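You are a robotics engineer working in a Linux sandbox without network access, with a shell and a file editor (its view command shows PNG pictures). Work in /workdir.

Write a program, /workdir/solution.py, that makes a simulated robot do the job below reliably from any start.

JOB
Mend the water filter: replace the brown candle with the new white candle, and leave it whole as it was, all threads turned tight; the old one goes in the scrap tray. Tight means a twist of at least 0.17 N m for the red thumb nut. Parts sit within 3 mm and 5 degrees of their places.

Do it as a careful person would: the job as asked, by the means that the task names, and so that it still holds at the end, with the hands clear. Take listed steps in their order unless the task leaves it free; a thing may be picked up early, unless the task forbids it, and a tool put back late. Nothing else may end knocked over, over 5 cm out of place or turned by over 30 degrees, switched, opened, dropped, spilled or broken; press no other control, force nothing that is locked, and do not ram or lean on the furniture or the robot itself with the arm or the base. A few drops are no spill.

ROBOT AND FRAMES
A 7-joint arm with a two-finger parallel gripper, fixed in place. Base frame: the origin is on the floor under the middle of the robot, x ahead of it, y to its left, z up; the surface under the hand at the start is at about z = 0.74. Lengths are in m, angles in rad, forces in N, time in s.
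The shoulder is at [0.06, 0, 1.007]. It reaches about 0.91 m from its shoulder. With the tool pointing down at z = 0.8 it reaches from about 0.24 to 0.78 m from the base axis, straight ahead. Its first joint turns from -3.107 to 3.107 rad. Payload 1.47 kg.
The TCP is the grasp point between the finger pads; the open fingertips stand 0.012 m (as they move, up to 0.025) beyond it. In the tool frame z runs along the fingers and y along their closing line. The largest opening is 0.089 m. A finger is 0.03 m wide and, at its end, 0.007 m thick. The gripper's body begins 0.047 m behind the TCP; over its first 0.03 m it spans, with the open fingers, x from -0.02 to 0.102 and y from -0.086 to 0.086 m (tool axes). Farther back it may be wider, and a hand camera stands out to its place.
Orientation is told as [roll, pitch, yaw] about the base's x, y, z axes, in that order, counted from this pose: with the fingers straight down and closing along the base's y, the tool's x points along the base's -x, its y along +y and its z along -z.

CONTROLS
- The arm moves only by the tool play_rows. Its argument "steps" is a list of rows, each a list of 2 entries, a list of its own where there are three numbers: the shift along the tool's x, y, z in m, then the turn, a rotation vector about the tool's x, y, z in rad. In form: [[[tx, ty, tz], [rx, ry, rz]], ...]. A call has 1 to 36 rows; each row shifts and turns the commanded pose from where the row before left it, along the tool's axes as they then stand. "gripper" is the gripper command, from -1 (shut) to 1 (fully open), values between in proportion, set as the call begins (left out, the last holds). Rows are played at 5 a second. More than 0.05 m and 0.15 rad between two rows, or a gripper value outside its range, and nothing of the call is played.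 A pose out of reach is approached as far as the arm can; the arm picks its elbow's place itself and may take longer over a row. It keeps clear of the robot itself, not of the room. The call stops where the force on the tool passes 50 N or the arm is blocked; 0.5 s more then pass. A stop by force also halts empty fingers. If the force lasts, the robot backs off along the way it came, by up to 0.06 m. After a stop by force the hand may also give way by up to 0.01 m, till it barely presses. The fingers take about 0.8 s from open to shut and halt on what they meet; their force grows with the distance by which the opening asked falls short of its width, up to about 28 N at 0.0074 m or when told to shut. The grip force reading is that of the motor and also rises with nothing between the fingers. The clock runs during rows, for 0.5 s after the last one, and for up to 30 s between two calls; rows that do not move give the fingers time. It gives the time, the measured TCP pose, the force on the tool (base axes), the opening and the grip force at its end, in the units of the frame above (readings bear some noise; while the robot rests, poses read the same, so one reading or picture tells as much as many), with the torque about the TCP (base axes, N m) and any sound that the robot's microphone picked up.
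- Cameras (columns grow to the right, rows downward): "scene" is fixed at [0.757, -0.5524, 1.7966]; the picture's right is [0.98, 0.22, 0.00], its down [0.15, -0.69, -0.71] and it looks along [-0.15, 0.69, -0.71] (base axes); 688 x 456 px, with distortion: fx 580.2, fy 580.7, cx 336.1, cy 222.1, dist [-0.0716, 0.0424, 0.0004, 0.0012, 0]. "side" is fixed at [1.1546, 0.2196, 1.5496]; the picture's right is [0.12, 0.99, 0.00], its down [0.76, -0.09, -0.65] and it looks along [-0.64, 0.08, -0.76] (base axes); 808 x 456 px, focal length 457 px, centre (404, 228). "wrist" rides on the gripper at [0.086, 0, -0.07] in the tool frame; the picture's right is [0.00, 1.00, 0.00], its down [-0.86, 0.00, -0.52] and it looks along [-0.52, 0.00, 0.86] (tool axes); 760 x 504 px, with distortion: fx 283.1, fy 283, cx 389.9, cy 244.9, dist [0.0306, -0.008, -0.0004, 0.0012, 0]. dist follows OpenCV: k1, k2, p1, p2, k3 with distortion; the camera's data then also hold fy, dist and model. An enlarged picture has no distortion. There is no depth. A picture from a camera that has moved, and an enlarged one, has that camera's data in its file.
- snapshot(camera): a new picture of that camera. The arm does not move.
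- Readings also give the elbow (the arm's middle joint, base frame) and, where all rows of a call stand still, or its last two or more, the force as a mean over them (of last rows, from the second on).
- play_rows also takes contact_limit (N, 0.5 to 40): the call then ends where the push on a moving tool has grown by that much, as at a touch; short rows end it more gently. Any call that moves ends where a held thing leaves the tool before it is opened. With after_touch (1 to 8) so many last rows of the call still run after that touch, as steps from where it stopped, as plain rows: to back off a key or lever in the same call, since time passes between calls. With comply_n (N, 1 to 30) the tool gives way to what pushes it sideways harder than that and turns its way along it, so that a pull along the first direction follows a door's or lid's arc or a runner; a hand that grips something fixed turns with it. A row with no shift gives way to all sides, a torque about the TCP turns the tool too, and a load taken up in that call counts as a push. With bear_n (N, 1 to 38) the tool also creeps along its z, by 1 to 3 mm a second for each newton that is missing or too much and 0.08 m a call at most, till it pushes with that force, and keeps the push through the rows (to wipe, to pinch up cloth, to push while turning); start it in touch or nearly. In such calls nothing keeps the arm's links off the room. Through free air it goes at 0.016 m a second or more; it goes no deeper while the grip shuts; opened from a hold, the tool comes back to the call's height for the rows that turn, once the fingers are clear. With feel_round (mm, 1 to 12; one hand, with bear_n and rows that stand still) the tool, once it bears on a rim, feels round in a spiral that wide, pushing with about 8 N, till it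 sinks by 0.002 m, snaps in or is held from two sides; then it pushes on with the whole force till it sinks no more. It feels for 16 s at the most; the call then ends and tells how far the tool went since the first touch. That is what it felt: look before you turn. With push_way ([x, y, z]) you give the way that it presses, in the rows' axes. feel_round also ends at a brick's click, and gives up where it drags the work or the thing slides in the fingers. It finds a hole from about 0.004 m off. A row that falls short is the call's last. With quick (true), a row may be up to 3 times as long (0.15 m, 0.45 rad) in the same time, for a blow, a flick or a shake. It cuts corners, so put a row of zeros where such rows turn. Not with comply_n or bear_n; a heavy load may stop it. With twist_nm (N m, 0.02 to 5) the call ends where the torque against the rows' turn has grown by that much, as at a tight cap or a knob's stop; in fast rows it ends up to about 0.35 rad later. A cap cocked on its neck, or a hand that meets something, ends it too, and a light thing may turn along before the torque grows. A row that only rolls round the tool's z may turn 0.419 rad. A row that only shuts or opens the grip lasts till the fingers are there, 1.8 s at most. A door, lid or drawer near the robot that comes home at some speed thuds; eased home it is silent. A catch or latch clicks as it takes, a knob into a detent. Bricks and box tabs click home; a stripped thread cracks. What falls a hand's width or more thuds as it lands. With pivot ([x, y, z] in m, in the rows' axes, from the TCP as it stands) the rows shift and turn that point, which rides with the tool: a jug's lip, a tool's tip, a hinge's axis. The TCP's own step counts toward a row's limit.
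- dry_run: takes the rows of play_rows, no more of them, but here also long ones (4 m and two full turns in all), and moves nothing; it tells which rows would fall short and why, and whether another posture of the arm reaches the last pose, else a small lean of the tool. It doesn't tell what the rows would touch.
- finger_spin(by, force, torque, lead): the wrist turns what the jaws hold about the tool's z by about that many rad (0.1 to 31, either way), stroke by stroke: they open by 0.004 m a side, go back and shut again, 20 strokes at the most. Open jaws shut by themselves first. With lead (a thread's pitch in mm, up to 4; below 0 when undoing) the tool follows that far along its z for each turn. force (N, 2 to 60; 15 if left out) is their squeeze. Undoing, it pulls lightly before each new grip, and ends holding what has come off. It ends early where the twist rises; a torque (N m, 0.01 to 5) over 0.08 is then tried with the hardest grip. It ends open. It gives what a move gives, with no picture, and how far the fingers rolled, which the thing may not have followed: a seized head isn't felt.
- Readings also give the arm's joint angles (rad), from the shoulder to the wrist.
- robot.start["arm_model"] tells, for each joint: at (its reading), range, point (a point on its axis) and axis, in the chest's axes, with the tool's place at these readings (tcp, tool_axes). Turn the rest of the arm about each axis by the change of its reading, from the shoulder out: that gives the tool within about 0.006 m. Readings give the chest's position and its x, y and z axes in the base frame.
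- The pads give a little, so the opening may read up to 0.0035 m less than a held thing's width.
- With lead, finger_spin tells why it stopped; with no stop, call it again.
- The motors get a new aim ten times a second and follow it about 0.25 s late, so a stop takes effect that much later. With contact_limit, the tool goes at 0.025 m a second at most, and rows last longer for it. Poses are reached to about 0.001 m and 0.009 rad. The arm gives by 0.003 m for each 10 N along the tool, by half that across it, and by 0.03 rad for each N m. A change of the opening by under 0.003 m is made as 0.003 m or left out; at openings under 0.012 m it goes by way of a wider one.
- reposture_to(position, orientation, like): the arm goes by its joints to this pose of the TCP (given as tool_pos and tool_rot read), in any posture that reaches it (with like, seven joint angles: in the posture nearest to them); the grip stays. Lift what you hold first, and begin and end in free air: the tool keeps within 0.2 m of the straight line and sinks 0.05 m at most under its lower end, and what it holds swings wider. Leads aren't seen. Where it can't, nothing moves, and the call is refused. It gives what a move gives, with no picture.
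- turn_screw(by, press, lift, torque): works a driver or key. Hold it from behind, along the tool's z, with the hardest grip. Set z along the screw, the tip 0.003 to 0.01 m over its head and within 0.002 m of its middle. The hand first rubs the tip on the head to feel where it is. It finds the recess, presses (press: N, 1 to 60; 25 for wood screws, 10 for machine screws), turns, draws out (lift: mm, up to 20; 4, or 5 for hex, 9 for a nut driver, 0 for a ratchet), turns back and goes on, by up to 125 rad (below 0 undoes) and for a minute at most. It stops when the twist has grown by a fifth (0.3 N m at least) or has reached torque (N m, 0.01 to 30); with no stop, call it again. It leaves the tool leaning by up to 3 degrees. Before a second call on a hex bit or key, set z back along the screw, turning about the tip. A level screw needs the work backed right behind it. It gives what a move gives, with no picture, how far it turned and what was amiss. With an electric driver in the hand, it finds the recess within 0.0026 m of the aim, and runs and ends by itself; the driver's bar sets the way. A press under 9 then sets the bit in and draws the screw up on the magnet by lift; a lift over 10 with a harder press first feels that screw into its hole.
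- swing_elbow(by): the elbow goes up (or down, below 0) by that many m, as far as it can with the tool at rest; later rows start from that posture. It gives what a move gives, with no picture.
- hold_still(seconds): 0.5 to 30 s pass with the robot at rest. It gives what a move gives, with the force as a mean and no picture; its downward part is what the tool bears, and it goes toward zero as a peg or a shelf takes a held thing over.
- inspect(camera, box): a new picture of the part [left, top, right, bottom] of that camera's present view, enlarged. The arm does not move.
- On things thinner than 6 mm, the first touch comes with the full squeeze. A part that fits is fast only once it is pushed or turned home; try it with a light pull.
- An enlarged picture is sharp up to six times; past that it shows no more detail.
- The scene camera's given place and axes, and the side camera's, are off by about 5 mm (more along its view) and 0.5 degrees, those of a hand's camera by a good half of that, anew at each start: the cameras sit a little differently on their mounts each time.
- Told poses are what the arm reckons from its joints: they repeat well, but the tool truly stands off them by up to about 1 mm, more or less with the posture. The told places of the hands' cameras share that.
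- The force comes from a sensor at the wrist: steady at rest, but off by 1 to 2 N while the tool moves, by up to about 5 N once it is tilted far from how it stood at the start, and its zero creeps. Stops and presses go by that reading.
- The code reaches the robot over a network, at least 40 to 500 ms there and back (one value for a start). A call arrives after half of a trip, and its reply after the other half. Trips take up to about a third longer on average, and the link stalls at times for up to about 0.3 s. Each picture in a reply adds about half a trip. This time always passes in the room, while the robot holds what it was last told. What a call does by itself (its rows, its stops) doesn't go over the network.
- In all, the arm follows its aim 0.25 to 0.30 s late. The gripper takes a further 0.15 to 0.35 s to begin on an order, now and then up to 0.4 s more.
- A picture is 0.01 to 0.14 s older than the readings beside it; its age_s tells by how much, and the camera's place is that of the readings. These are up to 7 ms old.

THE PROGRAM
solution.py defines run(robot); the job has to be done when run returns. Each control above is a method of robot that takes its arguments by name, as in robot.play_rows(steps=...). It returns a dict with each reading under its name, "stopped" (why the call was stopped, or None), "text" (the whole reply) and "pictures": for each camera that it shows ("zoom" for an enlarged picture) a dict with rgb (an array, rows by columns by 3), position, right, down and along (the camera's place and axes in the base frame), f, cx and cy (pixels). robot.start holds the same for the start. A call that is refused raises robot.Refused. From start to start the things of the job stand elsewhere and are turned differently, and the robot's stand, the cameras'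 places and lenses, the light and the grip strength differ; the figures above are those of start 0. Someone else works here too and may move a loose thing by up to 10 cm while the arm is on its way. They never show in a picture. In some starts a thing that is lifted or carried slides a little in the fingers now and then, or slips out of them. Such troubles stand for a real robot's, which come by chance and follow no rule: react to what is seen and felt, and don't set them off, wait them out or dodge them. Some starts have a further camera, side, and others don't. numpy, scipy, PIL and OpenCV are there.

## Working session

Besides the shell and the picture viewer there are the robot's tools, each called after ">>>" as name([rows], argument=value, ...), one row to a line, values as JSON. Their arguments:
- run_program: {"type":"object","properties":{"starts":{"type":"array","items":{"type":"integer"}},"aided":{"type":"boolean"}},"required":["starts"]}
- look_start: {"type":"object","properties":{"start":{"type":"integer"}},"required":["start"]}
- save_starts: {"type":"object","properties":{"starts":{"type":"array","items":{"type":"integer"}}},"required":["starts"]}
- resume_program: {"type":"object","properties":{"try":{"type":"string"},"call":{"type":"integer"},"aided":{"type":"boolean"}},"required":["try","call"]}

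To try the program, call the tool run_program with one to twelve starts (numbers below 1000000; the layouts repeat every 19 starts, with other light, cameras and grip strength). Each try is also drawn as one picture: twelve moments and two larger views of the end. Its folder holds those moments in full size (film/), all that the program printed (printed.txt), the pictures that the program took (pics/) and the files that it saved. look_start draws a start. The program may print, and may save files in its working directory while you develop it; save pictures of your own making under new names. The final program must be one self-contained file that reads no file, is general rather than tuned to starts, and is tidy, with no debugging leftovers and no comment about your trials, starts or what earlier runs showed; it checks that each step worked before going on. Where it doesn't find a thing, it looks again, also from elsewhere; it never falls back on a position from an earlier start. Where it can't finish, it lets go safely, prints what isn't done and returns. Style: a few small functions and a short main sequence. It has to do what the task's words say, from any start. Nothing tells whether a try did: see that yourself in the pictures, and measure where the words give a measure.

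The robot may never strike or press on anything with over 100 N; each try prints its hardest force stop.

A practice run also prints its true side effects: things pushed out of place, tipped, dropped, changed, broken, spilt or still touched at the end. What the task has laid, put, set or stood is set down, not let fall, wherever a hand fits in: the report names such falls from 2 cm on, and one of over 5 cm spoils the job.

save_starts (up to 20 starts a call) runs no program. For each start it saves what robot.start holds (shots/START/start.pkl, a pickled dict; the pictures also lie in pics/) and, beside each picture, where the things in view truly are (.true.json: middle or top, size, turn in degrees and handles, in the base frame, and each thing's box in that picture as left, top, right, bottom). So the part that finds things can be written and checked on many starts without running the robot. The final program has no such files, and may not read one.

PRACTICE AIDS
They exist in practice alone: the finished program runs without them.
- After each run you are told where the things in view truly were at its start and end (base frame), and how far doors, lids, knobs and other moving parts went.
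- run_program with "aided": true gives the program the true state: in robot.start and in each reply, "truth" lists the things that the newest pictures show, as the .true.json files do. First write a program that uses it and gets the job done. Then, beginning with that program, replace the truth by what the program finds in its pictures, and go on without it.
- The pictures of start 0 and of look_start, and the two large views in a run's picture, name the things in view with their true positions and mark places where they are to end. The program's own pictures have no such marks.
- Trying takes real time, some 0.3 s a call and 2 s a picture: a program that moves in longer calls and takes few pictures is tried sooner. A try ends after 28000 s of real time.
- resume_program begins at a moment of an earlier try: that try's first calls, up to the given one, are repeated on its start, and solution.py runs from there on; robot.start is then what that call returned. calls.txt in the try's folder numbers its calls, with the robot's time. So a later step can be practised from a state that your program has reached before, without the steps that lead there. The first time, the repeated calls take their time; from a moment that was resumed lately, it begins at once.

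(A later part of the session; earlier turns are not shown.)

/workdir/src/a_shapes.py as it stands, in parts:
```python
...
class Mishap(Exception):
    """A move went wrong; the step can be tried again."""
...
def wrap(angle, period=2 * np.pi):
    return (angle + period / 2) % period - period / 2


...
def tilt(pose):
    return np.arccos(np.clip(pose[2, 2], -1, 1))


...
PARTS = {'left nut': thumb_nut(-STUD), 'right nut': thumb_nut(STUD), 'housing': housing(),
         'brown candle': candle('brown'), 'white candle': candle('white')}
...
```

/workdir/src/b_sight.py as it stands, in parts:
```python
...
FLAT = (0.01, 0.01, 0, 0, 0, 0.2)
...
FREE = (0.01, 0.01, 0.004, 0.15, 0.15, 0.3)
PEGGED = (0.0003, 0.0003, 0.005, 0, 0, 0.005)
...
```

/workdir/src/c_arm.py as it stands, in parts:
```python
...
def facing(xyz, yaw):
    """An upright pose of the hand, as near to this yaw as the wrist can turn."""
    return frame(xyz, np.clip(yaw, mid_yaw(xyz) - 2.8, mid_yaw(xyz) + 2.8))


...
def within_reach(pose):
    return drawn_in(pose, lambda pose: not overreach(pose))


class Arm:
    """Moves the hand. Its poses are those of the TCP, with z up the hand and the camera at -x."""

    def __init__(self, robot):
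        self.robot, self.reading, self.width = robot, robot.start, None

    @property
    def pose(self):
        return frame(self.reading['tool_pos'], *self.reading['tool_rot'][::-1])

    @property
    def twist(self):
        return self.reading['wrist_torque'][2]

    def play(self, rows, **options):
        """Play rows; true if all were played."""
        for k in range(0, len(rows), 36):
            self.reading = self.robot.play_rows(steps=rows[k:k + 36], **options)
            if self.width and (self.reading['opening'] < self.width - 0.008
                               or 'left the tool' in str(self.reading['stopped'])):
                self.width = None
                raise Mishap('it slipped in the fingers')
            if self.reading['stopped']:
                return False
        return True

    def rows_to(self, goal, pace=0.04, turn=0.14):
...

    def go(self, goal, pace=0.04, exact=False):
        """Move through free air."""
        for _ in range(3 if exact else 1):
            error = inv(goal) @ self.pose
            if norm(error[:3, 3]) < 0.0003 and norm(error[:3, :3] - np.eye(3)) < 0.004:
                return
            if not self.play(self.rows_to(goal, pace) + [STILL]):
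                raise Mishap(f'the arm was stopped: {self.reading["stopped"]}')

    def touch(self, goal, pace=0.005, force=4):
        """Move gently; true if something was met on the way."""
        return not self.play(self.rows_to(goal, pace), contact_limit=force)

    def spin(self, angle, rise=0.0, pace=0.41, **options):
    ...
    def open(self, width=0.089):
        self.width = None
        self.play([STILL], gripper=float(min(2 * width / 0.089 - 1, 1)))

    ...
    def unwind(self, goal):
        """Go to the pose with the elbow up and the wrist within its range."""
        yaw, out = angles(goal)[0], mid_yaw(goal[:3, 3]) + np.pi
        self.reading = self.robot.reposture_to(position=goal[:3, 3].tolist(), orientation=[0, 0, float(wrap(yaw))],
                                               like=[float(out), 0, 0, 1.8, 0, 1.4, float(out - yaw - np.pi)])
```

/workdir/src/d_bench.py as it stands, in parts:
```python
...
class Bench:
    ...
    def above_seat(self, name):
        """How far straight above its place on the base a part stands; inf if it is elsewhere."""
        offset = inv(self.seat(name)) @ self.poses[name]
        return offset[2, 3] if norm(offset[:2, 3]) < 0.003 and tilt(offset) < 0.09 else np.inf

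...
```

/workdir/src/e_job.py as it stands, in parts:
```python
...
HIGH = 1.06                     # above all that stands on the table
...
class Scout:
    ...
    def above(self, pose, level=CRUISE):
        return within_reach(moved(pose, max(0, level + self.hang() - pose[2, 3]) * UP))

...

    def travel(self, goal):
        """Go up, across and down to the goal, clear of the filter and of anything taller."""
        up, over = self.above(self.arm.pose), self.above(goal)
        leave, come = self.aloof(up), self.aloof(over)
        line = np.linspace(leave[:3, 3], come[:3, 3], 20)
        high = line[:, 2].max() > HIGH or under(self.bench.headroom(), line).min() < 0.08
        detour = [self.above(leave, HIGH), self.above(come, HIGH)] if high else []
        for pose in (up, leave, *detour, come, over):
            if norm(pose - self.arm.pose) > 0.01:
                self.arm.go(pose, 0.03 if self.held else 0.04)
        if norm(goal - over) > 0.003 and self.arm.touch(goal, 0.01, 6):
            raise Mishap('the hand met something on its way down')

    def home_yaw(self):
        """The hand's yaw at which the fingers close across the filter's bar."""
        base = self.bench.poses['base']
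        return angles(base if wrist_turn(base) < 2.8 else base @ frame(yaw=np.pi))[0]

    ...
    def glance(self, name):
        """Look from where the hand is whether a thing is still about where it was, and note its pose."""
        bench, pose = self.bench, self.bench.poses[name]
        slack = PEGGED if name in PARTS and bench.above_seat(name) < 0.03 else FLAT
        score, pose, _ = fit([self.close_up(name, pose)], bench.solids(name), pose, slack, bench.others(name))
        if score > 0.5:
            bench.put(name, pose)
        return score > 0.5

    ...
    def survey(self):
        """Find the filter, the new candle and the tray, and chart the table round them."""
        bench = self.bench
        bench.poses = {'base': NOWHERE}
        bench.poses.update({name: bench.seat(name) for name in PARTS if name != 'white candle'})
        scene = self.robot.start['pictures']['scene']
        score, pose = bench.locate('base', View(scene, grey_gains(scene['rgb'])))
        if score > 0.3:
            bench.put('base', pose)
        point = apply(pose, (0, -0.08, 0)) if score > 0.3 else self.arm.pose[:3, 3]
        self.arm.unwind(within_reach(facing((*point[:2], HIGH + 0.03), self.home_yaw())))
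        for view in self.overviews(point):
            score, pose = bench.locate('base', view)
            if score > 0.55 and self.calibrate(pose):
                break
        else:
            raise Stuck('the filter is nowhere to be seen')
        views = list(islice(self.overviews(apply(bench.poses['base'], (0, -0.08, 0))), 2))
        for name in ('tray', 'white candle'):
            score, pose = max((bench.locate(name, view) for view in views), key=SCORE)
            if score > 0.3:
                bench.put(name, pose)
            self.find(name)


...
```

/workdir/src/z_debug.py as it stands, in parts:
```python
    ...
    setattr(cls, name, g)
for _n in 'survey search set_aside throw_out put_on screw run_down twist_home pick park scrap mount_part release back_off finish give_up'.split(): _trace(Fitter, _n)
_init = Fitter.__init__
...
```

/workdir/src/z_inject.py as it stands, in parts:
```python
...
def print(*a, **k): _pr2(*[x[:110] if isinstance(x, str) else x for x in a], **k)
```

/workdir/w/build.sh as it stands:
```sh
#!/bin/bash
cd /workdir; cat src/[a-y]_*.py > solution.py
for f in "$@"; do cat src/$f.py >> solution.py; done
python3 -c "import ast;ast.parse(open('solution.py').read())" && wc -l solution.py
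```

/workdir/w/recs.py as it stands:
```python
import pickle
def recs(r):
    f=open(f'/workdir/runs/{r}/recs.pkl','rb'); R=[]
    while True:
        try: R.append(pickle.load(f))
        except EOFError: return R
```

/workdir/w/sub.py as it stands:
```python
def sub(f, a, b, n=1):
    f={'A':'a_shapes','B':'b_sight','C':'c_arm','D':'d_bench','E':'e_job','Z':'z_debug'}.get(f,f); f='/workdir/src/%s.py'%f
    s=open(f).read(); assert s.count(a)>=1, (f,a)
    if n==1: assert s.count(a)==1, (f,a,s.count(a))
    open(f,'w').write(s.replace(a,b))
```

>>> run_program(starts=[0,2,3,5,8,9], aided=true)

```text
start 0: the program ran to its end; ended at 841 s after 473 calls; force stops 0; side effects: none; picture: runs/019_start0/film.png
truly, at the start (base frame, m): filter base middle [0.61, 0.288, 0.814], turned -49.0 degrees; white candle middle [0.502, 0.402, 0.78], turned -48.0 degrees; filter housing middle [0.616, 0.293, 0.821], turned -49.0 degrees; red thumb nut middle [0.586, 0.328, 0.88], turned -49.0 degrees; red thumb nut middle [0.646, 0.258, 0.88], turned -49.0 degrees; brown candle middle [0.616, 0.293, 0.81], turned -49.0 degrees; scrap tray top [0.789, 0.212, 0.744], turned -29.0 degrees; milk powder sachet middle [0.536, 0.212, 0.748], turned -50.0 degrees
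truly, at the end (base frame, m): filter base middle [0.61, 0.288, 0.814], turned -49.0 degrees; white candle middle [0.616, 0.293, 0.81], turned -45.0 degrees; filter housing middle [0.616, 0.294, 0.821], turned -50.0 degrees; red thumb nut middle [0.389, 0.436, 0.747], turned 77.0 degrees; red thumb nut middle [0.426, 0.305, 0.747], turned 26.0 degrees; brown candle middle [0.785, 0.211, 0.784], turned -139.0 degrees; scrap tray top [0.789, 0.212, 0.744], turned -29.0 degrees; milk powder sachet middle [0.536, 0.212, 0.748], turned -50.0 degrees; scrap tray middle [0.789, 0.212, 0.751], turned -29.0 degrees; can of kidney beans middle [0.867, 0.459, 0.908], turned 65.0 degrees; water filter leaflet middle [0.569, 0.584, 0.883], turned -44.0 degrees; trail meal pouch middle [0.916, 0.492, 0.838], turned -45.0 degrees; locking tab middle [0.87, 0.567, 1.001], turned to -0.0 degrees (shut 0.0, open 90.0); locking tongue middle [0.861, 0.575, 1.017], turned to -6.0 degrees (shut 0.0, open 60.0); tall cardboard box middle [0.929, 0.505, 0.885], turned -45.0 degrees; peanut bag middle [0.946, 0.523, 0.902], turned -45.0 degrees
truly, parts that move: locking tongue turns from 0 (shut) to 60 (open) degrees: -6 at the start, -6 to -6 on the way, -6 at the end; locking tab turns from 0 (shut) to 90 (open) degrees: -0 at the start, -0 to -0 on the way, -0 at the end; cardboard box lid turns from 0 (shut) to 180 (open) degrees: 179.5 at the start, 179.5 to 179.5 on the way, 179.5 at the end; tuck flap turns from 0 (shut) to 90 (open) degrees: 3 at the start, 3 to 3 on the way, 3 at the end; lamp shade turns from -50 (shut) to 40 (open) degrees: 0 at the start, 0 to 0 on the way, 0 at the end; lamp gooseneck turns from -70 (shut) to 70 (open) degrees: -0 at the start, -0 to -0 on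 the way, -0 at the end; lamp neck turns from -35 (shut) to 30 (open) degrees: 0.2 at the start, 0.2 to 0.2 on the way, 0.2 at the end; lamp button slides from 0 (shut) to 3 (open) mm: -0 at the start, -0 to -0 on the way, -0 at the end
175 The left nut: injected drop nut side. Trying again.
322 The right nut: injected drop nut flip. Trying again.
490 The housing: injected drop housing topple. Trying again.
641 The white candle: injected drop white topple. Trying again.
837 Stopped: test ends. Not done: put on the left nut, put on the right nut, run down the left nut, run down the r

start 2: the program ran to its end; ended at 976 s after 531 calls; force stops 0; side effects: none; picture: runs/019_start2/film.png
truly, at the start (base frame, m): filter base middle [0.615, 0.326, 0.814], turned -45.0 degrees; white candle middle [0.477, 0.384, 0.78], turned -47.0 degrees; filter housing middle [0.621, 0.331, 0.821], turned -45.0 degrees; red thumb nut middle [0.588, 0.364, 0.88], turned -45.0 degrees; red thumb nut middle [0.653, 0.299, 0.88], turned -45.0 degrees; brown candle middle [0.621, 0.331, 0.81], turned -45.0 degrees; scrap tray top [0.727, 0.224, 0.744], turned -44.0 degrees; milk powder sachet middle [0.513, 0.244, 0.748], turned -57.0 degrees
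truly, at the end (base frame, m): filter base middle [0.615, 0.325, 0.814], turned -45.0 degrees; white candle middle [0.62, 0.331, 0.81], turned -9.0 degrees; filter housing middle [0.62, 0.331, 0.821], turned 135.0 degrees; red thumb nut middle [0.359, 0.424, 0.747], turned 81.0 degrees; red thumb nut middle [0.597, 0.128, 0.747], turned -126.0 degrees; brown candle middle [0.727, 0.225, 0.784], turned -12.0 degrees; scrap tray top [0.727, 0.224, 0.744], turned -44.0 degrees; milk powder sachet middle [0.513, 0.244, 0.748], turned -57.0 degrees; scrap tray middle [0.727, 0.224, 0.751], turned -44.0 degrees; can of kidney beans middle [0.831, 0.494, 0.908], turned 65.0 degrees; water filter leaflet middle [0.55, 0.624, 0.883], turned -45.0 degrees; trail meal pouch middle [0.881, 0.527, 0.838], turned -45.0 degrees; tall cardboard box middle [0.894, 0.54, 0.885], turned -45.0 degrees; locking tab middle [0.834, 0.602, 1.001], turned to -0.0 degrees (shut 0.0, open 90.0); locking tongue middle [0.826, 0.611, 1.017], turned to -6.0 degrees (shut 0.0, open 60.0); peanut bag middle [0.911, 0.559, 0.902], turned -45.0 degrees
truly, parts that move: locking tongue turns from 0 (shut) to 60 (open) degrees: -6 at the start, -6 to -6 on the way, -6 at the end; locking tab turns from 0 (shut) to 90 (open) degrees: -0 at the start, -0 to -0 on the way, -0 at the end; cardboard box lid turns from 0 (shut) to 180 (open) degrees: 179.5 at the start, 179.5 to 179.5 on the way, 179.5 at the end; tuck flap turns from 0 (shut) to 90 (open) degrees: 3 at the start, 3 to 3 on the way, 3 at the end; lamp shade turns from -50 (shut) to 40 (open) degrees: 0 at the start, 0 to 0 on the way, 0 at the end; lamp gooseneck turns from -70 (shut) to 70 (open) degrees: -0 at the start, -0 to -0 on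 the way, -0 at the end; lamp button slides from 0 (shut) to 3 (open) mm: -0 at the start, -0 to -0 on the way, -0 at the end
186 The left nut: injected drop nut side. Trying again.
341 The right nut: injected drop nut flip. Trying again.
504 The housing: injected drop housing topple. Trying again.
532 The housing: it is no longer where it was. Trying again.
549 The housing: it is no longer where it was. Trying again.
564 The housing: it is no longer where it was. Trying again.
580 The housing: it is no longer where it was. Trying again.
794 The white candle: injected drop white topple. Trying again.
973 Stopped: test ends. Not done: put on the left nut, put on the right nut, run down the left nut, run down the r

start 3: the program ran to its end; ended at 479 s after 318 calls; force stops 0; side effects: none; picture: runs/019_start3/film.png
truly, at the start (base frame, m): filter base middle [0.575, 0.161, 0.814], turned -45.0 degrees; white candle middle [0.469, 0.345, 0.78], turned -18.0 degrees; filter housing middle [0.581, 0.167, 0.821], turned -45.0 degrees; red thumb nut middle [0.549, 0.199, 0.88], turned -45.0 degrees; red thumb nut middle [0.613, 0.134, 0.88], turned -45.0 degrees; brown candle middle [0.581, 0.167, 0.81], turned -45.0 degrees; scrap tray top [0.742, 0.034, 0.744], turned -44.0 degrees; milk powder sachet middle [0.507, 0.08, 0.748], turned -46.0 degrees
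truly, at the end (base frame, m): filter base middle [0.575, 0.161, 0.814], turned -45.0 degrees; white candle middle [0.469, 0.345, 0.78], turned -18.0 degrees; filter housing middle [0.537, 0.042, 0.768], turned -56.0 degrees; red thumb nut middle [0.347, 0.273, 0.747], turned 92.0 degrees; red thumb nut middle [0.592, -0.019, 0.747], turned 65.0 degrees; brown candle middle [0.581, 0.167, 0.81], turned -45.0 degrees; scrap tray top [0.742, 0.034, 0.744], turned -44.0 degrees; milk powder sachet middle [0.501, 0.086, 0.748], turned -55.0 degrees; scrap tray middle [0.742, 0.034, 0.751], turned -44.0 degrees; crank cap middle [0.951, 0.173, 0.747], turned 37.0 degrees
truly, parts that move: locking tongue turns from 0 (shut) to 60 (open) degrees: -6 at the start, -6 to -6 on the way, -6 at the end; locking tab turns from 0 (shut) to 90 (open) degrees: -0 at the start, -0 to -0 on the way, -0 at the end; cardboard box lid turns from 0 (shut) to 180 (open) degrees: 179.5 at the start, 179.5 to 179.5 on the way, 179.5 at the end; tuck flap turns from 0 (shut) to 90 (open) degrees: 3 at the start, 3 to 3 on the way, 3 at the end; lamp shade turns from -50 (shut) to 40 (open) degrees: 0 at the start, 0 to 0 on the way, 0 at the end
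182 The left nut: injected drop nut side. Trying again.
334 The right nut: injected drop nut flip. Trying again.
405 The housing: injected drop housing topple. Trying again.
454 Stopped: the arm does not reach where the housing is or has to go. Not done: take off the housing, put the bro

start 5: the program ran to its end; ended at 479 s after 288 calls; force stops 0; side effects: none; picture: runs/019_start5/film.png
truly, at the start (base frame, m): filter base middle [0.529, 0.314, 0.814], turned -37.0 degrees; white candle middle [0.382, 0.466, 0.78], turned -55.0 degrees; filter housing middle [0.534, 0.32, 0.821], turned -37.0 degrees; red thumb nut middle [0.497, 0.347, 0.88], turned -37.0 degrees; red thumb nut middle [0.571, 0.292, 0.88], turned -37.0 degrees; brown candle middle [0.534, 0.32, 0.81], turned -37.0 degrees; scrap tray top [0.657, 0.215, 0.744], turned -45.0 degrees; milk powder sachet middle [0.474, 0.223, 0.748], turned -37.0 degrees; water filter leaflet middle [0.455, 0.659, 0.883], turned -44.0 degrees
truly, at the end (base frame, m): filter base middle [0.529, 0.314, 0.814], turned -37.0 degrees; white candle middle [0.382, 0.466, 0.78], turned -55.0 degrees; filter housing middle [0.534, 0.32, 0.822], turned -37.0 degrees; red thumb nut middle [0.322, 0.454, 0.747], turned 8.0 degrees; red thumb nut middle [0.571, 0.292, 0.88], turned -37.0 degrees; brown candle middle [0.534, 0.32, 0.81], turned -37.0 degrees; scrap tray top [0.657, 0.215, 0.744], turned -45.0 degrees; milk powder sachet middle [0.474, 0.223, 0.748], turned -37.0 degrees; scrap tray middle [0.657, 0.215, 0.751], turned -45.0 degrees; can of kidney beans middle [0.796, 0.529, 0.908], turned 65.0 degrees; water filter leaflet middle [0.455, 0.659, 0.883], turned -44.0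 degrees; crank cap middle [0.916, 0.35, 0.747], turned 38.0 degrees; locking tab middle [0.799, 0.637, 1.001], turned to -0.0 degrees (shut 0.0, open 90.0)
truly, parts that move: locking tongue turns from 0 (shut) to 60 (open) degrees: -6 at the start, -6 to -6 on the way, -6 at the end; locking tab turns from 0 (shut) to 90 (open) degrees: -0 at the start, -0 to -0 on the way, -0 at the end; cardboard box lid turns from 0 (shut) to 180 (open) degrees: 179.5 at the start, 179.5 to 179.5 on the way, 179.5 at the end; tuck flap turns from 0 (shut) to 90 (open) degrees: 3 at the start, 3 to 3 on the way, 3 at the end; lamp shade turns from -50 (shut) to 40 (open) degrees: 0 at the start, 0 to 0 on the way, 0 at the end
226 The left nut: injected drop nut side. Trying again.
279 The right nut: the fingers did not close on it. Trying again.
305 The right nut: the fingers did not close on it. Trying again.
332 The right nut: the fingers did not close on it. Trying again.
352 The right nut: the fingers did not close on it. Trying again.
373 The right nut: the fingers did not close on it. Trying again.
393 The right nut: the fingers did not close on it. Trying again.
414 The right nut: the fingers did not close on it. Trying again.
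434 The right nut: the fingers did not close on it. Trying again.
454 The right nut: the fingers did not close on it. Trying again.
474 The right nut: the fingers did not close on it. Trying again.
476 Stopped: the right nut would not go to its place. Not done: take off the right nut, take off the housing, put

start 8: the program ran to its end; ended at 383 s after 286 calls; force stops 0; side effects: none; picture: runs/019_start8/film.png
truly, at the start (base frame, m): filter base middle [0.562, 0.274, 0.814], turned -39.0 degrees; white candle middle [0.464, 0.39, 0.78], turned -21.0 degrees; filter housing middle [0.567, 0.28, 0.821], turned -39.0 degrees; red thumb nut middle [0.531, 0.309, 0.88], turned -39.0 degrees; red thumb nut middle [0.602, 0.251, 0.88], turned -39.0 degrees; brown candle middle [0.567, 0.28, 0.81], turned -39.0 degrees; scrap tray top [0.692, 0.13, 0.744], turned -42.0 degrees; lamp shade middle [0.362, 0.807, 0.979], turned to 0.0 degrees (shut -50.0, open 40.0); lamp gooseneck middle [0.3, 0.841, 0.967], turned to -0.0 degrees (shut -70.0, open 70.0); lamp neck middle [0.252, 0.871, 0.913], turned to 0.2 degrees (shut -35.0, open 30.0)
truly, at the end (base frame, m): filter base middle [0.562, 0.274, 0.814], turned -39.0 degrees; white candle middle [0.464, 0.39, 0.78], turned -21.0 degrees; filter housing middle [0.567, 0.28, 0.822], turned -39.0 degrees; red thumb nut middle [0.416, 0.307, 0.747], turned 18.0 degrees; red thumb nut middle [0.602, 0.251, 0.88], turned -39.0 degrees; brown candle middle [0.567, 0.28, 0.81], turned -39.0 degrees; scrap tray top [0.692, 0.13, 0.744], turned -42.0 degrees; milk powder sachet middle [0.503, 0.186, 0.748], turned -39.0 degrees; scrap tray middle [0.692, 0.13, 0.751], turned -42.0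 degrees; water filter leaflet middle [0.55, 0.566, 0.883], turned -45.0 degrees; can of kidney beans middle [0.867, 0.459, 0.908], turned 65.0 degrees
truly, parts that move: lamp shade turns from -50 (shut) to 40 (open) degrees: 0 at the start, 0 to 0 on the way, 0 at the end; lamp gooseneck turns from -70 (shut) to 70 (open) degrees: -0 at the start, -0 to -0 on the way, -0 at the end; lamp neck turns from -35 (shut) to 30 (open) degrees: 0.2 at the start, 0.2 to 0.2 on the way, 0.2 at the end; locking tongue turns from 0 (shut) to 60 (open) degrees: -6 at the start, -6 to -6 on the way, -6 at the end; locking tab turns from 0 (shut) to 90 (open) degrees: -0 at the start, -0 to -0 on the way, -0 at the end; cardboard box lid turns from 0 (shut) to 180 (open) degrees: 179.5 at the start, 179.5 to 179.5 on the way, 179.5 at the end; lamp button slides from 0 (shut) to 3 (open) mm: -0 at the start, -0 to -0 on the way, -0 at the end
195 The left nut: injected drop nut side. Trying again.
234 The right nut: the fingers did not close on it. Trying again.
250 The right nut: the fingers did not close on it. Trying again.
264 The right nut: the fingers did not close on it. Trying again.
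278 The right nut: the fingers did not close on it. Trying again.
294 The right nut: the fingers did not close on it. Trying again.
312 The right nut: the fingers did not close on it. Trying again.
329 The right nut: the fingers did not close on it. Trying again.
345 The right nut: the fingers did not close on it. Trying again.
362 The right nut: the fingers did not close on it. Trying again.
378 The right nut: the fingers did not close on it. Trying again.
380 Stopped: the right nut would not go to its place. Not done: take off the right nut, take off the housing, put

start 9: the program ran to its end; ended at 438 s after 292 calls; force stops 0; side effects: none; picture: runs/019_start9/film.png
truly, at the start (base frame, m): filter base middle [0.538, 0.328, 0.814], turned -43.0 degrees; white candle middle [0.436, 0.442, 0.78], turned -49.0 degrees; filter housing middle [0.543, 0.333, 0.821], turned -43.0 degrees; red thumb nut middle [0.509, 0.365, 0.88], turned -43.0 degrees; red thumb nut middle [0.577, 0.302, 0.88], turned -43.0 degrees; brown candle middle [0.543, 0.333, 0.81], turned -43.0 degrees; scrap tray top [0.625, 0.178, 0.744], turned -56.0 degrees; milk powder sachet middle [0.473, 0.243, 0.748], turned -43.0 degrees; scrap tray middle [0.625, 0.178, 0.751], turned -56.0 degrees
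truly, at the end (base frame, m): filter base middle [0.538, 0.328, 0.814], turned -43.0 degrees; white candle middle [0.436, 0.442, 0.78], turned -49.0 degrees; filter housing middle [0.543, 0.333, 0.822], turned -43.0 degrees; red thumb nut middle [0.375, 0.357, 0.747], turned -6.0 degrees; red thumb nut middle [0.577, 0.302, 0.88], turned -43.0 degrees; brown candle middle [0.543, 0.333, 0.81], turned -43.0 degrees; scrap tray top [0.625, 0.178, 0.744], turned -56.0 degrees; milk powder sachet middle [0.473, 0.243, 0.748], turned -43.0 degrees; scrap tray middle [0.625, 0.178, 0.751], turned -56.0 degrees; can of kidney beans middle [0.831, 0.494, 0.908], turned 65.0 degrees; water filter leaflet middle [0.49, 0.641, 0.883], turned -39.0 degrees; locking tab middle [0.834, 0.602, 1.001], turned to -0.0 degrees (shut 0.0, open 90.0); locking tongue middle [0.826, 0.611, 1.017], turned to -6.0 degrees (shut 0.0, open 60.0)
truly, parts that move: locking tongue turns from 0 (shut) to 60 (open) degrees: -6 at the start, -6 to -6 on the way, -6 at the end; locking tab turns from 0 (shut) to 90 (open) degrees: -0 at the start, -0 to -0 on the way, -0 at the end; lamp shade turns from -50 (shut) to 40 (open) degrees: 0 at the start, 0 to 0 on the way, 0 at the end; lamp gooseneck turns from -70 (shut) to 70 (open) degrees: -0 at the start, -0 to -0 on the way, -0 at the end
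215 The left nut: injected drop nut side. Trying again.
264 The right nut: the fingers did not close on it. Trying again.
287 The right nut: the fingers did not close on it. Trying again.
306 The right nut: the fingers did not close on it. Trying again.
324 The right nut: the fingers did not close on it. Trying again.
343 The right nut: the fingers did not close on it. Trying again.
361 The right nut: the fingers did not close on it. Trying again.
379 The right nut: the fingers did not close on it. Trying again.
397 The right nut: the fingers did not close on it. Trying again.
416 The right nut: the fingers did not close on it. Trying again.
433 The right nut: the fingers did not close on it. Trying again.
435 Stopped: the right nut would not go to its place. Not done: take off the right nut, take off the housing, put
```

```bash
cd /workdir && awk '$1>193 && $1<252' runs/019_start8/log.txt | cut -c1-190 | head -40; awk '$1>403' runs/019_start3/log.txt | cut -c1-190 | head -24;  awk '$1>502 && $1<640' runs/019_start2/log.txt | grep -v true | cut -c1-150 | head -30
```

```text
 194.9    INJECT nut side [('red thumb nut', [0.416, 0.307, 0.747], 0), ('red thumb nut', [0.602, 0.251, 0.88], 0)]
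 194.9   PRINT The left nut: injected drop nut side. Trying again.
 194.9   back_off 
 198.4   search left nut 
 205.1    best red+brass 4 0.2s 0.79 (0.4068 0.3101 0.7517 y1.48 t1.57) d014
 214.2    best red+brass 55 3.1s 0.95 (0.4168 0.3059 0.7325 y-0.20 t0.02) d015
 214.2    best red+brass 52 2.5s 0.96 (0.4170 0.3060 0.7326 y-0.16 t0.00) d016
 214.2    best red+brass 3 0.1s 0.00 (0.5312 0.3089 0.8729 y-0.68 t0.00) d017
 214.2       true left nut [ 1.  -1.   0.6] tilt 0 0
 214.2  CALL 107
 214.2  set_aside right nut 
 221.7   fit blue+brass+13 0.92 (0.5675 0.2801 0.7399 y-0.69 t0.00) d [0.6 0.3 0. ] d018
 221.7      true base [ 0.1 -0.5 -0.1] tilt 0 0
 221.7   fit red+brass 0.93 (0.6031 0.2510 0.8729 y-0.69 t0.00) d [ 0.1  0.1 -0.1] d019
 221.7      true right nut [1.1 0.  0.5] tilt 0 0
 221.7   pick right nut 
 226.0    fit red+brass 0.93 (0.6030 0.2511 0.8734 y-0.69 t0.00) d [-0.   0.1  0.6] d020
 226.0       true right nut [1.  0.1 1. ] tilt 0 0
 234.3   PRINT The right nut: the fingers did not close on it. Trying again.
 234.3   back_off 
 237.9   fit blue+brass+13 0.87 (0.5669 0.2797 0.7399 y-0.69 t0.00) d [-0.6 -0.4  0. ] d021
 237.9      true base [-0.5 -0.8 -0.1] tilt 0 0
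 237.9   fit red+brass 0.93 (0.6024 0.2508 0.8736 y-0.69 t0.00) d [-0.1  0.   0.2] d022
 237.9      true right nut [ 0.4 -0.2  1.2] tilt 0 0
 237.9   pick right nut 
 241.6    fit red+brass 0.93 (0.6023 0.2509 0.8738 y-0.69 t0.00) d [-0.1  0.   0.2] d023
 241.6       true right nut [ 0.3 -0.1  1.4] tilt 0 0
 249.7   PRINT The right nut: the fingers did not close on it. Trying again.
 249.7   back_off 
 405.1    INJECT housing topple [('filter housing', [0.434, 0.237, 0.783], 71)]
 405.1   PRINT The housing: injected drop housing topple. Trying again.
 405.1   back_off 
 408.5   search housing 
 413.3    best blue+glass 12 0.2s 0.78 (0.4579 0.2811 0.7670 y-2.23 t1.24) d030
 423.3    best blue+glass 38 0.8s 0.73 (0.4689 0.2731 0.7662 y-2.36 t1.24) d031
 423.3    best blue+glass 35 0.7s 0.72 (0.4691 0.2727 0.7661 y-2.35 t1.24) d032
 423.3    best blue+glass 3 0.0s 0.00 (0.5812 0.1674 0.7951 y-0.79 t0.00) d033
 423.3       true housing [0.9 1.  0.7] tilt 71 71
 423.3   pick housing 
 434.1    fit blue+glass 0.86 (0.4694 0.2729 0.7670 y-2.35 t1.24) d [0.3 0.2 0. ] d034
 434.1       true housing [1.1 1.2 0.7] tilt 71 71
 449.4   park (-0.0173 -0.0000 -0.0881 y0.00 t0.24)
 453.6    best blue+glass 9 0.1s 0.70 (-0.0165 -0.0000 -0.0866 y0.00 t0.24) d035
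 453.6       true housing [-0.1 -0.6 -0.4] tilt 24 24
 453.6  PRINT Stopped: the arm does not reach where the housing is or has to go. Not done: take off the housing, put the bro
 453.6  give_up 
 453.6   back_off 
 458.9   park (-0.0165 -0.0000 -0.0866 y0.00 t0.24)
 460.7    best blue+glass 9 0.1s 0.74 (-0.0160 0.0003 -0.0879 y-0.00 t0.24) d036
 460.7       true housing [-0.5 -0.1 -0.2] tilt 23 23
 473.0   . 48 4 [0.5827, 0.0187, 0.8342] j7 2.292 F [0.0, -0.1, 0.6] T 0.01 o 0.056 28.2 stopped in row 36: the force on the tool changed b
 473.0   release (-0.0160 0.0003 -0.0879 y-0.00 t0.24)
 475.8   back_off 
 504.1    INJECT housing topple [('filter housing', [0.439, 0.484, 0.783], 71)]
 504.1   PRINT The housing: injected drop housing topple. Trying again.
 504.1   back_off 
 507.4   search housing 
 511.9    best blue+glass 12 0.1s 0.86 (0.4509 0.5317 0.7670 y-1.83 t1.24) d036
 522.5    best blue+glass 45 0.8s 0.73 (0.4533 0.5300 0.7657 y-1.81 t1.24) d037
 522.5    best blue+glass 42 0.8s 0.70 (0.4527 0.5302 0.7657 y-1.83 t1.24) d038
 522.5    best blue+glass 3 0.0s 0.00 (0.6206 0.3310 0.7821 y-0.78 t0.00) d039
 522.5   pick housing 
 532.3    fit blue+glass 0.50 (0.4509 0.5312 0.7670 y-1.81 t1.24) d [-1.8  1.   0. ] d040
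 532.3   PRINT The housing: it is no longer where it was. Trying again.
 532.3   back_off 
 538.9   fit blue+glass 0.73 (0.4532 0.5305 0.7670 y-1.84 t1.24) d [0.5 0.3 0. ] d041
 538.9   pick housing 
 548.7    fit blue+glass 0.45 (0.4509 0.5312 0.7670 y-1.81 t1.24) d [-2.3  0.7  0. ] d042
 548.7   PRINT The housing: it is no longer where it was. Trying again.
 548.7   back_off 
 555.2   fit blue+glass 0.73 (0.4531 0.5314 0.7670 y-1.84 t1.24) d [-0.2  0.8  0. ] d043
 555.2   pick housing 
 563.6    fit blue+glass 0.45 (0.4510 0.5308 0.7670 y-1.82 t1.24) d [-2.1 -0.5  0. ] d044
 563.6   PRINT The housing: it is no longer where it was. Trying again.
 563.6   back_off 
 570.0   fit blue+glass 0.73 (0.4530 0.5309 0.7670 y-1.84 t1.24) d [-0.1 -0.5  0. ] d045
 570.0   pick housing 
 579.5    fit blue+glass 0.45 (0.4510 0.5307 0.7670 y-1.82 t1.24) d [-2.1 -0.2  0. ] d046
 579.5   PRINT The housing: it is no longer where it was. Trying again.
 579.5   back_off 
 587.3   fit blue+glass 0.73 (0.4528 0.5312 0.7670 y-1.84 t1.24) d [-0.2  0.3  0. ] d047
 587.3   pick housing 
 595.5    fit blue+glass 0.53 (0.4508 0.5305 0.7670 y-1.81 t1.24) d [-2.1 -0.7  0. ] d048
```

```bash
cd /workdir && python3 - <<'EOF'
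exec(open('/workdir/w/recs.py').read())
for r,a,b in (('019_start8',190,243),('019_start9',245,270)):
  for rec in recs(r):
    R=rec['state']['reading']
    if rec['kind']=='pic' and a<R['clock']<b: print(R['clock'],R['tool_pos'],R['tool_rot'],R['joint angles'],R['opening'],R['elbow'])
EOF
awk '$2>221 && $2<238' runs/019_start8/calls.txt | tr '\n' ';'
```

```text
205.1 [0.3269, 0.3061, 1.0877] [0.005, 0.346, -1.475] [2.932, -1.1, -1.011, 1.696, 2.129, -1.651, -3.06] 0.04 [0.312, -0.0081, 1.165]
209.8 [0.3805, 0.3067, 1.0709] [-0.007, 0.168, -2.623] [3.061, -0.702, -1.573, 1.44, 2.311, -1.557, -2.26] 0.04 [0.253, 0.0368, 1.2309]
214.2 [0.4011, 0.3035, 1.0014] [-0.005, 0.084, -1.911] [3.058, -1.016, -1.452, 1.501, 2.105, -1.625, -2.882] 0.04 [0.3089, 0.0319, 1.167]
221.7 [0.4179, 0.2977, 0.9936] [-0.005, 0.082, -1.784] [3.058, -1.051, -1.463, 1.459, 2.08, -1.639, -3.056] 0.04 [0.3151, 0.0309, 1.1579]
221.7 [0.4179, 0.2977, 0.9936] [-0.005, 0.082, -1.784] [3.058, -1.051, -1.463, 1.459, 2.08, -1.639, -3.056] 0.04 [0.3151, 0.0309, 1.1579]
226.0 [0.4496, 0.2847, 0.9855] [-0.007, 0.078, -2.424] [3.06, -1.072, -1.496, 1.4, 2.014, -1.651, -2.491] 0.044 [0.319, 0.031, 1.151]
237.9 [0.4944, 0.2656, 0.9599] [-0.026, 0.073, -2.749] [3.063, -1.147, -1.531, 1.283, 1.932, -1.655, -2.297] 0.04 [0.3301, 0.0312, 1.1292]
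237.9 [0.4944, 0.2656, 0.9599] [-0.026, 0.073, -2.749] [3.063, -1.147, -1.531, 1.283, 1.932, -1.655, -2.297] 0.04 [0.3301, 0.0312, 1.1292]
241.6 [0.499, 0.2619, 0.9593] [-0.031, 0.076, -2.894] [3.058, -1.138, -1.546, 1.276, 1.936, -1.646, -2.168] 0.044 [0.329, 0.03, 1.1311]
246.7 [0.3419, 0.3445, 1.0829] [-0.002, 0.244, -1.918] [3.058, -0.698, -1.485, 1.461, 2.377, -1.473, -2.883] 0.04 [0.249, 0.0369, 1.2339]
246.7 [0.3419, 0.3445, 1.0829] [-0.002, 0.244, -1.918] [3.058, -0.698, -1.485, 1.461, 2.377, -1.473, -2.883] 0.04 [0.249, 0.0369, 1.2339]
252.7 [0.3582, 0.3395, 1.0786] [-0.002, 0.246, -2.136] [3.058, -0.709, -1.492, 1.468, 2.318, -1.48, -2.67] 0.0439 [0.2512, 0.0359, 1.232]
269.8 [0.4093, 0.3283, 1.0641] [-0.044, 0.258, -2.389] [3.058, -0.742, -1.587, 1.389, 2.285, -1.456, -2.546] 0.04 [0.262, 0.036, 1.222]
269.8 [0.4093, 0.3283, 1.0641] [-0.044, 0.258, -2.389] [3.058, -0.742, -1.587, 1.389, 2.285, -1.456, -2.546] 0.04 [0.262, 0.036, 1.222]
109 221.7 s play_rows;110 221.8 s inspect;111 222.1 s inspect;112 223.6 s play_rows;113 225.0 s play_rows;114 226.0 s play_rows;115 226.1 s inspect;116 227.2 s play_rows;117 228.2 s play_rows;118 229.0 s play_rows;119 230.0 s play_rows;120 231.0 s play_rows;121 231.8 s play_rows;122 232.7 s play_rows;123 234.3 s play_rows;124 235.7 s play_rows;125 236.9 s play_rows;126 237.9 s play_rows;
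```

```bash
cd /workdir && python3 - <<'EOF'
exec(open('/workdir/w/recs.py').read())
import glob,numpy as np
J=[]
for f in sorted(glob.glob('runs/01[25]*/recs.pkl')):
    J+=[rec['state']['reading']['joint angles'] for rec in recs(f.split('/')[1])[1:]]
J=np.array(J); print(len(J)); print(J.min(0)); print(J.max(0))
for r in ('019_start0','019_start2','019_start3','019_start5'):
    last=None
    for rec in recs(r)[1:]:
        R=rec['state']['reading']; j=R['joint angles']; s=(j[5]<0,abs(j[2])>1.2)
        if s!=last: print(r,R['clock'],R['tool_pos'],R['tool_rot'],j)
        last=s
EOF
```

```text
1660
[-2.204 -0.974 -0.778  0.707 -0.888  0.613 -2.707]
[1.293 1.042 2.634 2.604 0.426 1.761 2.69 ]
019_start0 17.0 [0.6186, 0.295, 0.9344] [-0.002, 0.004, -0.358] [0.417, 0.597, 0.098, 1.309, -0.058, 1.243, -2.267]
019_start0 335.9 [0.4192, 0.2579, 0.9341] [0.004, -0.002, 2.759] [-1.103, -1.038, 1.325, 2.11, 0.991, 1.492, 0.267]
019_start0 398.4 [0.416, 0.3049, 0.9346] [0.004, 0.003, -0.873] [0.347, 0.03, 0.363, 2.107, -0.009, 1.004, -1.555]
019_start2 20.1 [0.6219, 0.3293, 0.9341] [0.002, -0.004, -0.309] [0.438, 0.681, 0.147, 1.18, -0.098, 1.286, -2.251]
019_start2 661.8 [0.6368, 0.0132, 0.8285] [0.0, 1.004, -2.363] [-1.258, 0.986, 1.246, 2.218, 0.799, 0.017, -2.04]
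019_start3 23.4 [0.5828, 0.1708, 0.9351] [0.0, 0.002, -0.52] [0.134, 0.298, 0.204, 1.761, -0.065, 1.091, -2.262]
019_start3 198.1 [0.3465, 0.2747, 0.935] [0.0, 0.005, 2.904] [-0.665, -0.78, 1.216, 2.302, 0.759, 1.269, 0.393]
019_start3 202.1 [0.3461, 0.2747, 0.9356] [-0.002, 0.004, -1.374] [-0.314, -0.396, 0.998, 2.34, 0.386, 1.058, -1.316]
019_start3 342.2 [0.5339, -0.0461, 1.0895] [0.0, 0.002, -0.791] [-1.934, 0.016, 1.845, 1.695, -0.014, 1.454, -2.436]
019_start3 413.3 [0.395, 0.2032, 1.0907] [-0.002, 0.004, -0.798] [0.782, 0.257, -0.316, 1.379, -3.06, -1.524, 1.269]
019_start3 419.7 [0.4234, 0.2362, 0.9896] [-0.004, 0.007, 2.976] [1.405, 1.021, -1.688, 1.59, -2.121, -1.655, 3.065]
019_start5 37.2 [0.5311, 0.3225, 0.9346] [0.0, 0.003, -0.248] [0.646, 0.365, -0.054, 1.66, 0.024, 1.121, -2.311]
019_start5 239.7 [0.2443, 0.4382, 1.0915] [0.004, 0.52, -1.791] [3.049, -0.394, -1.518, 1.616, 2.632, -1.04, -2.915]
```

```bash
cd /workdir && python3 - <<'EOF'
exec(open('/workdir/w/sub.py').read())
sub('C',"""    def play(self, rows, **options):""","""    @property
    def tangled(self):
        \"\"\"Whether the joints have wandered far from their plain posture.\"\"\"
        joints = self.reading['joint angles']
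        return abs(joints[0]) > 2.4 or abs(joints[4]) > 1.2 or joints[5] < 0.3

    def play(self, rows, **options):""")
sub('C',"""                raise Mishap(f'the arm was stopped: {self.reading["stopped"]}')
""","""                raise Mishap(f'the arm was stopped: {self.reading["stopped"]}')
        if exact:
            self.expect(goal)
""")
sub('C',"""    def go(self, goal, pace""","""    def expect(self, goal):
        if norm((self.pose - goal)[:3, 3]) > 0.006:
            raise Mishap('the arm fell short')

    def go(self, goal, pace""")
sub('C',"""        return not self.play(self.rows_to(goal, pace), contact_limit=force)
""","""        if not self.play(self.rows_to(goal, pace), contact_limit=force):
            return True
        self.expect(goal)
        return False
""")
sub('C',"""        self.reading = self.robot.reposture_to(position=goal[:3, 3].tolist(), orientation=[0, 0, float(wrap(yaw))],
                                               like=[float(out), 0, 0, 1.8, 0, 1.4, float(out - yaw - np.pi)])""",
"""        with suppress(self.robot.Refused):
            self.reading = self.robot.reposture_to(
                position=goal[:3, 3].tolist(), orientation=[0, 0, float(wrap(yaw))],
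                like=[float(out), 0, 0, 1.8, 0, 1.4, float(out - yaw - np.pi)])""")
sub('C','"""Go to the pose with the elbow up and the wrist within its range."""','"""Go to the pose in the plain posture: the elbow up and the wrist within its range."""')
sub('E',"""        up, over = self.above(self.arm.pose), self.above(goal)
""","""        if self.arm.tangled:
            self.arm.go(self.above(self.arm.pose, HIGH + 0.03))
            self.unwind(self.arm.pose[:3, 3])
        up, over = self.above(self.arm.pose), self.above(goal)
""")
sub('E',"""    def travel(self, goal):""","""    def unwind(self, point):
        self.arm.unwind(self.above(facing(point, self.home_yaw()), HIGH + 0.03))

    def travel(self, goal):""")
sub('E',"self.arm.unwind(within_reach(facing((*point[:2], HIGH + 0.03), self.home_yaw())))","self.unwind(point)")
sub('E',"""        slack = PEGGED if name in PARTS and bench.above_seat(name) < 0.03 else FLAT
""","""        slack = FREE if name == 'housing' and tilt(pose) > 0.3 else FLAT
        if name in PARTS and bench.above_seat(name) < 0.03:
            slack = PEGGED
""")
sub('Z',"for _n in 'survey search","for _n in 'unwind survey search")
EOF
w/build.sh z_debug z_inject
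```

```text
1346 solution.py
```

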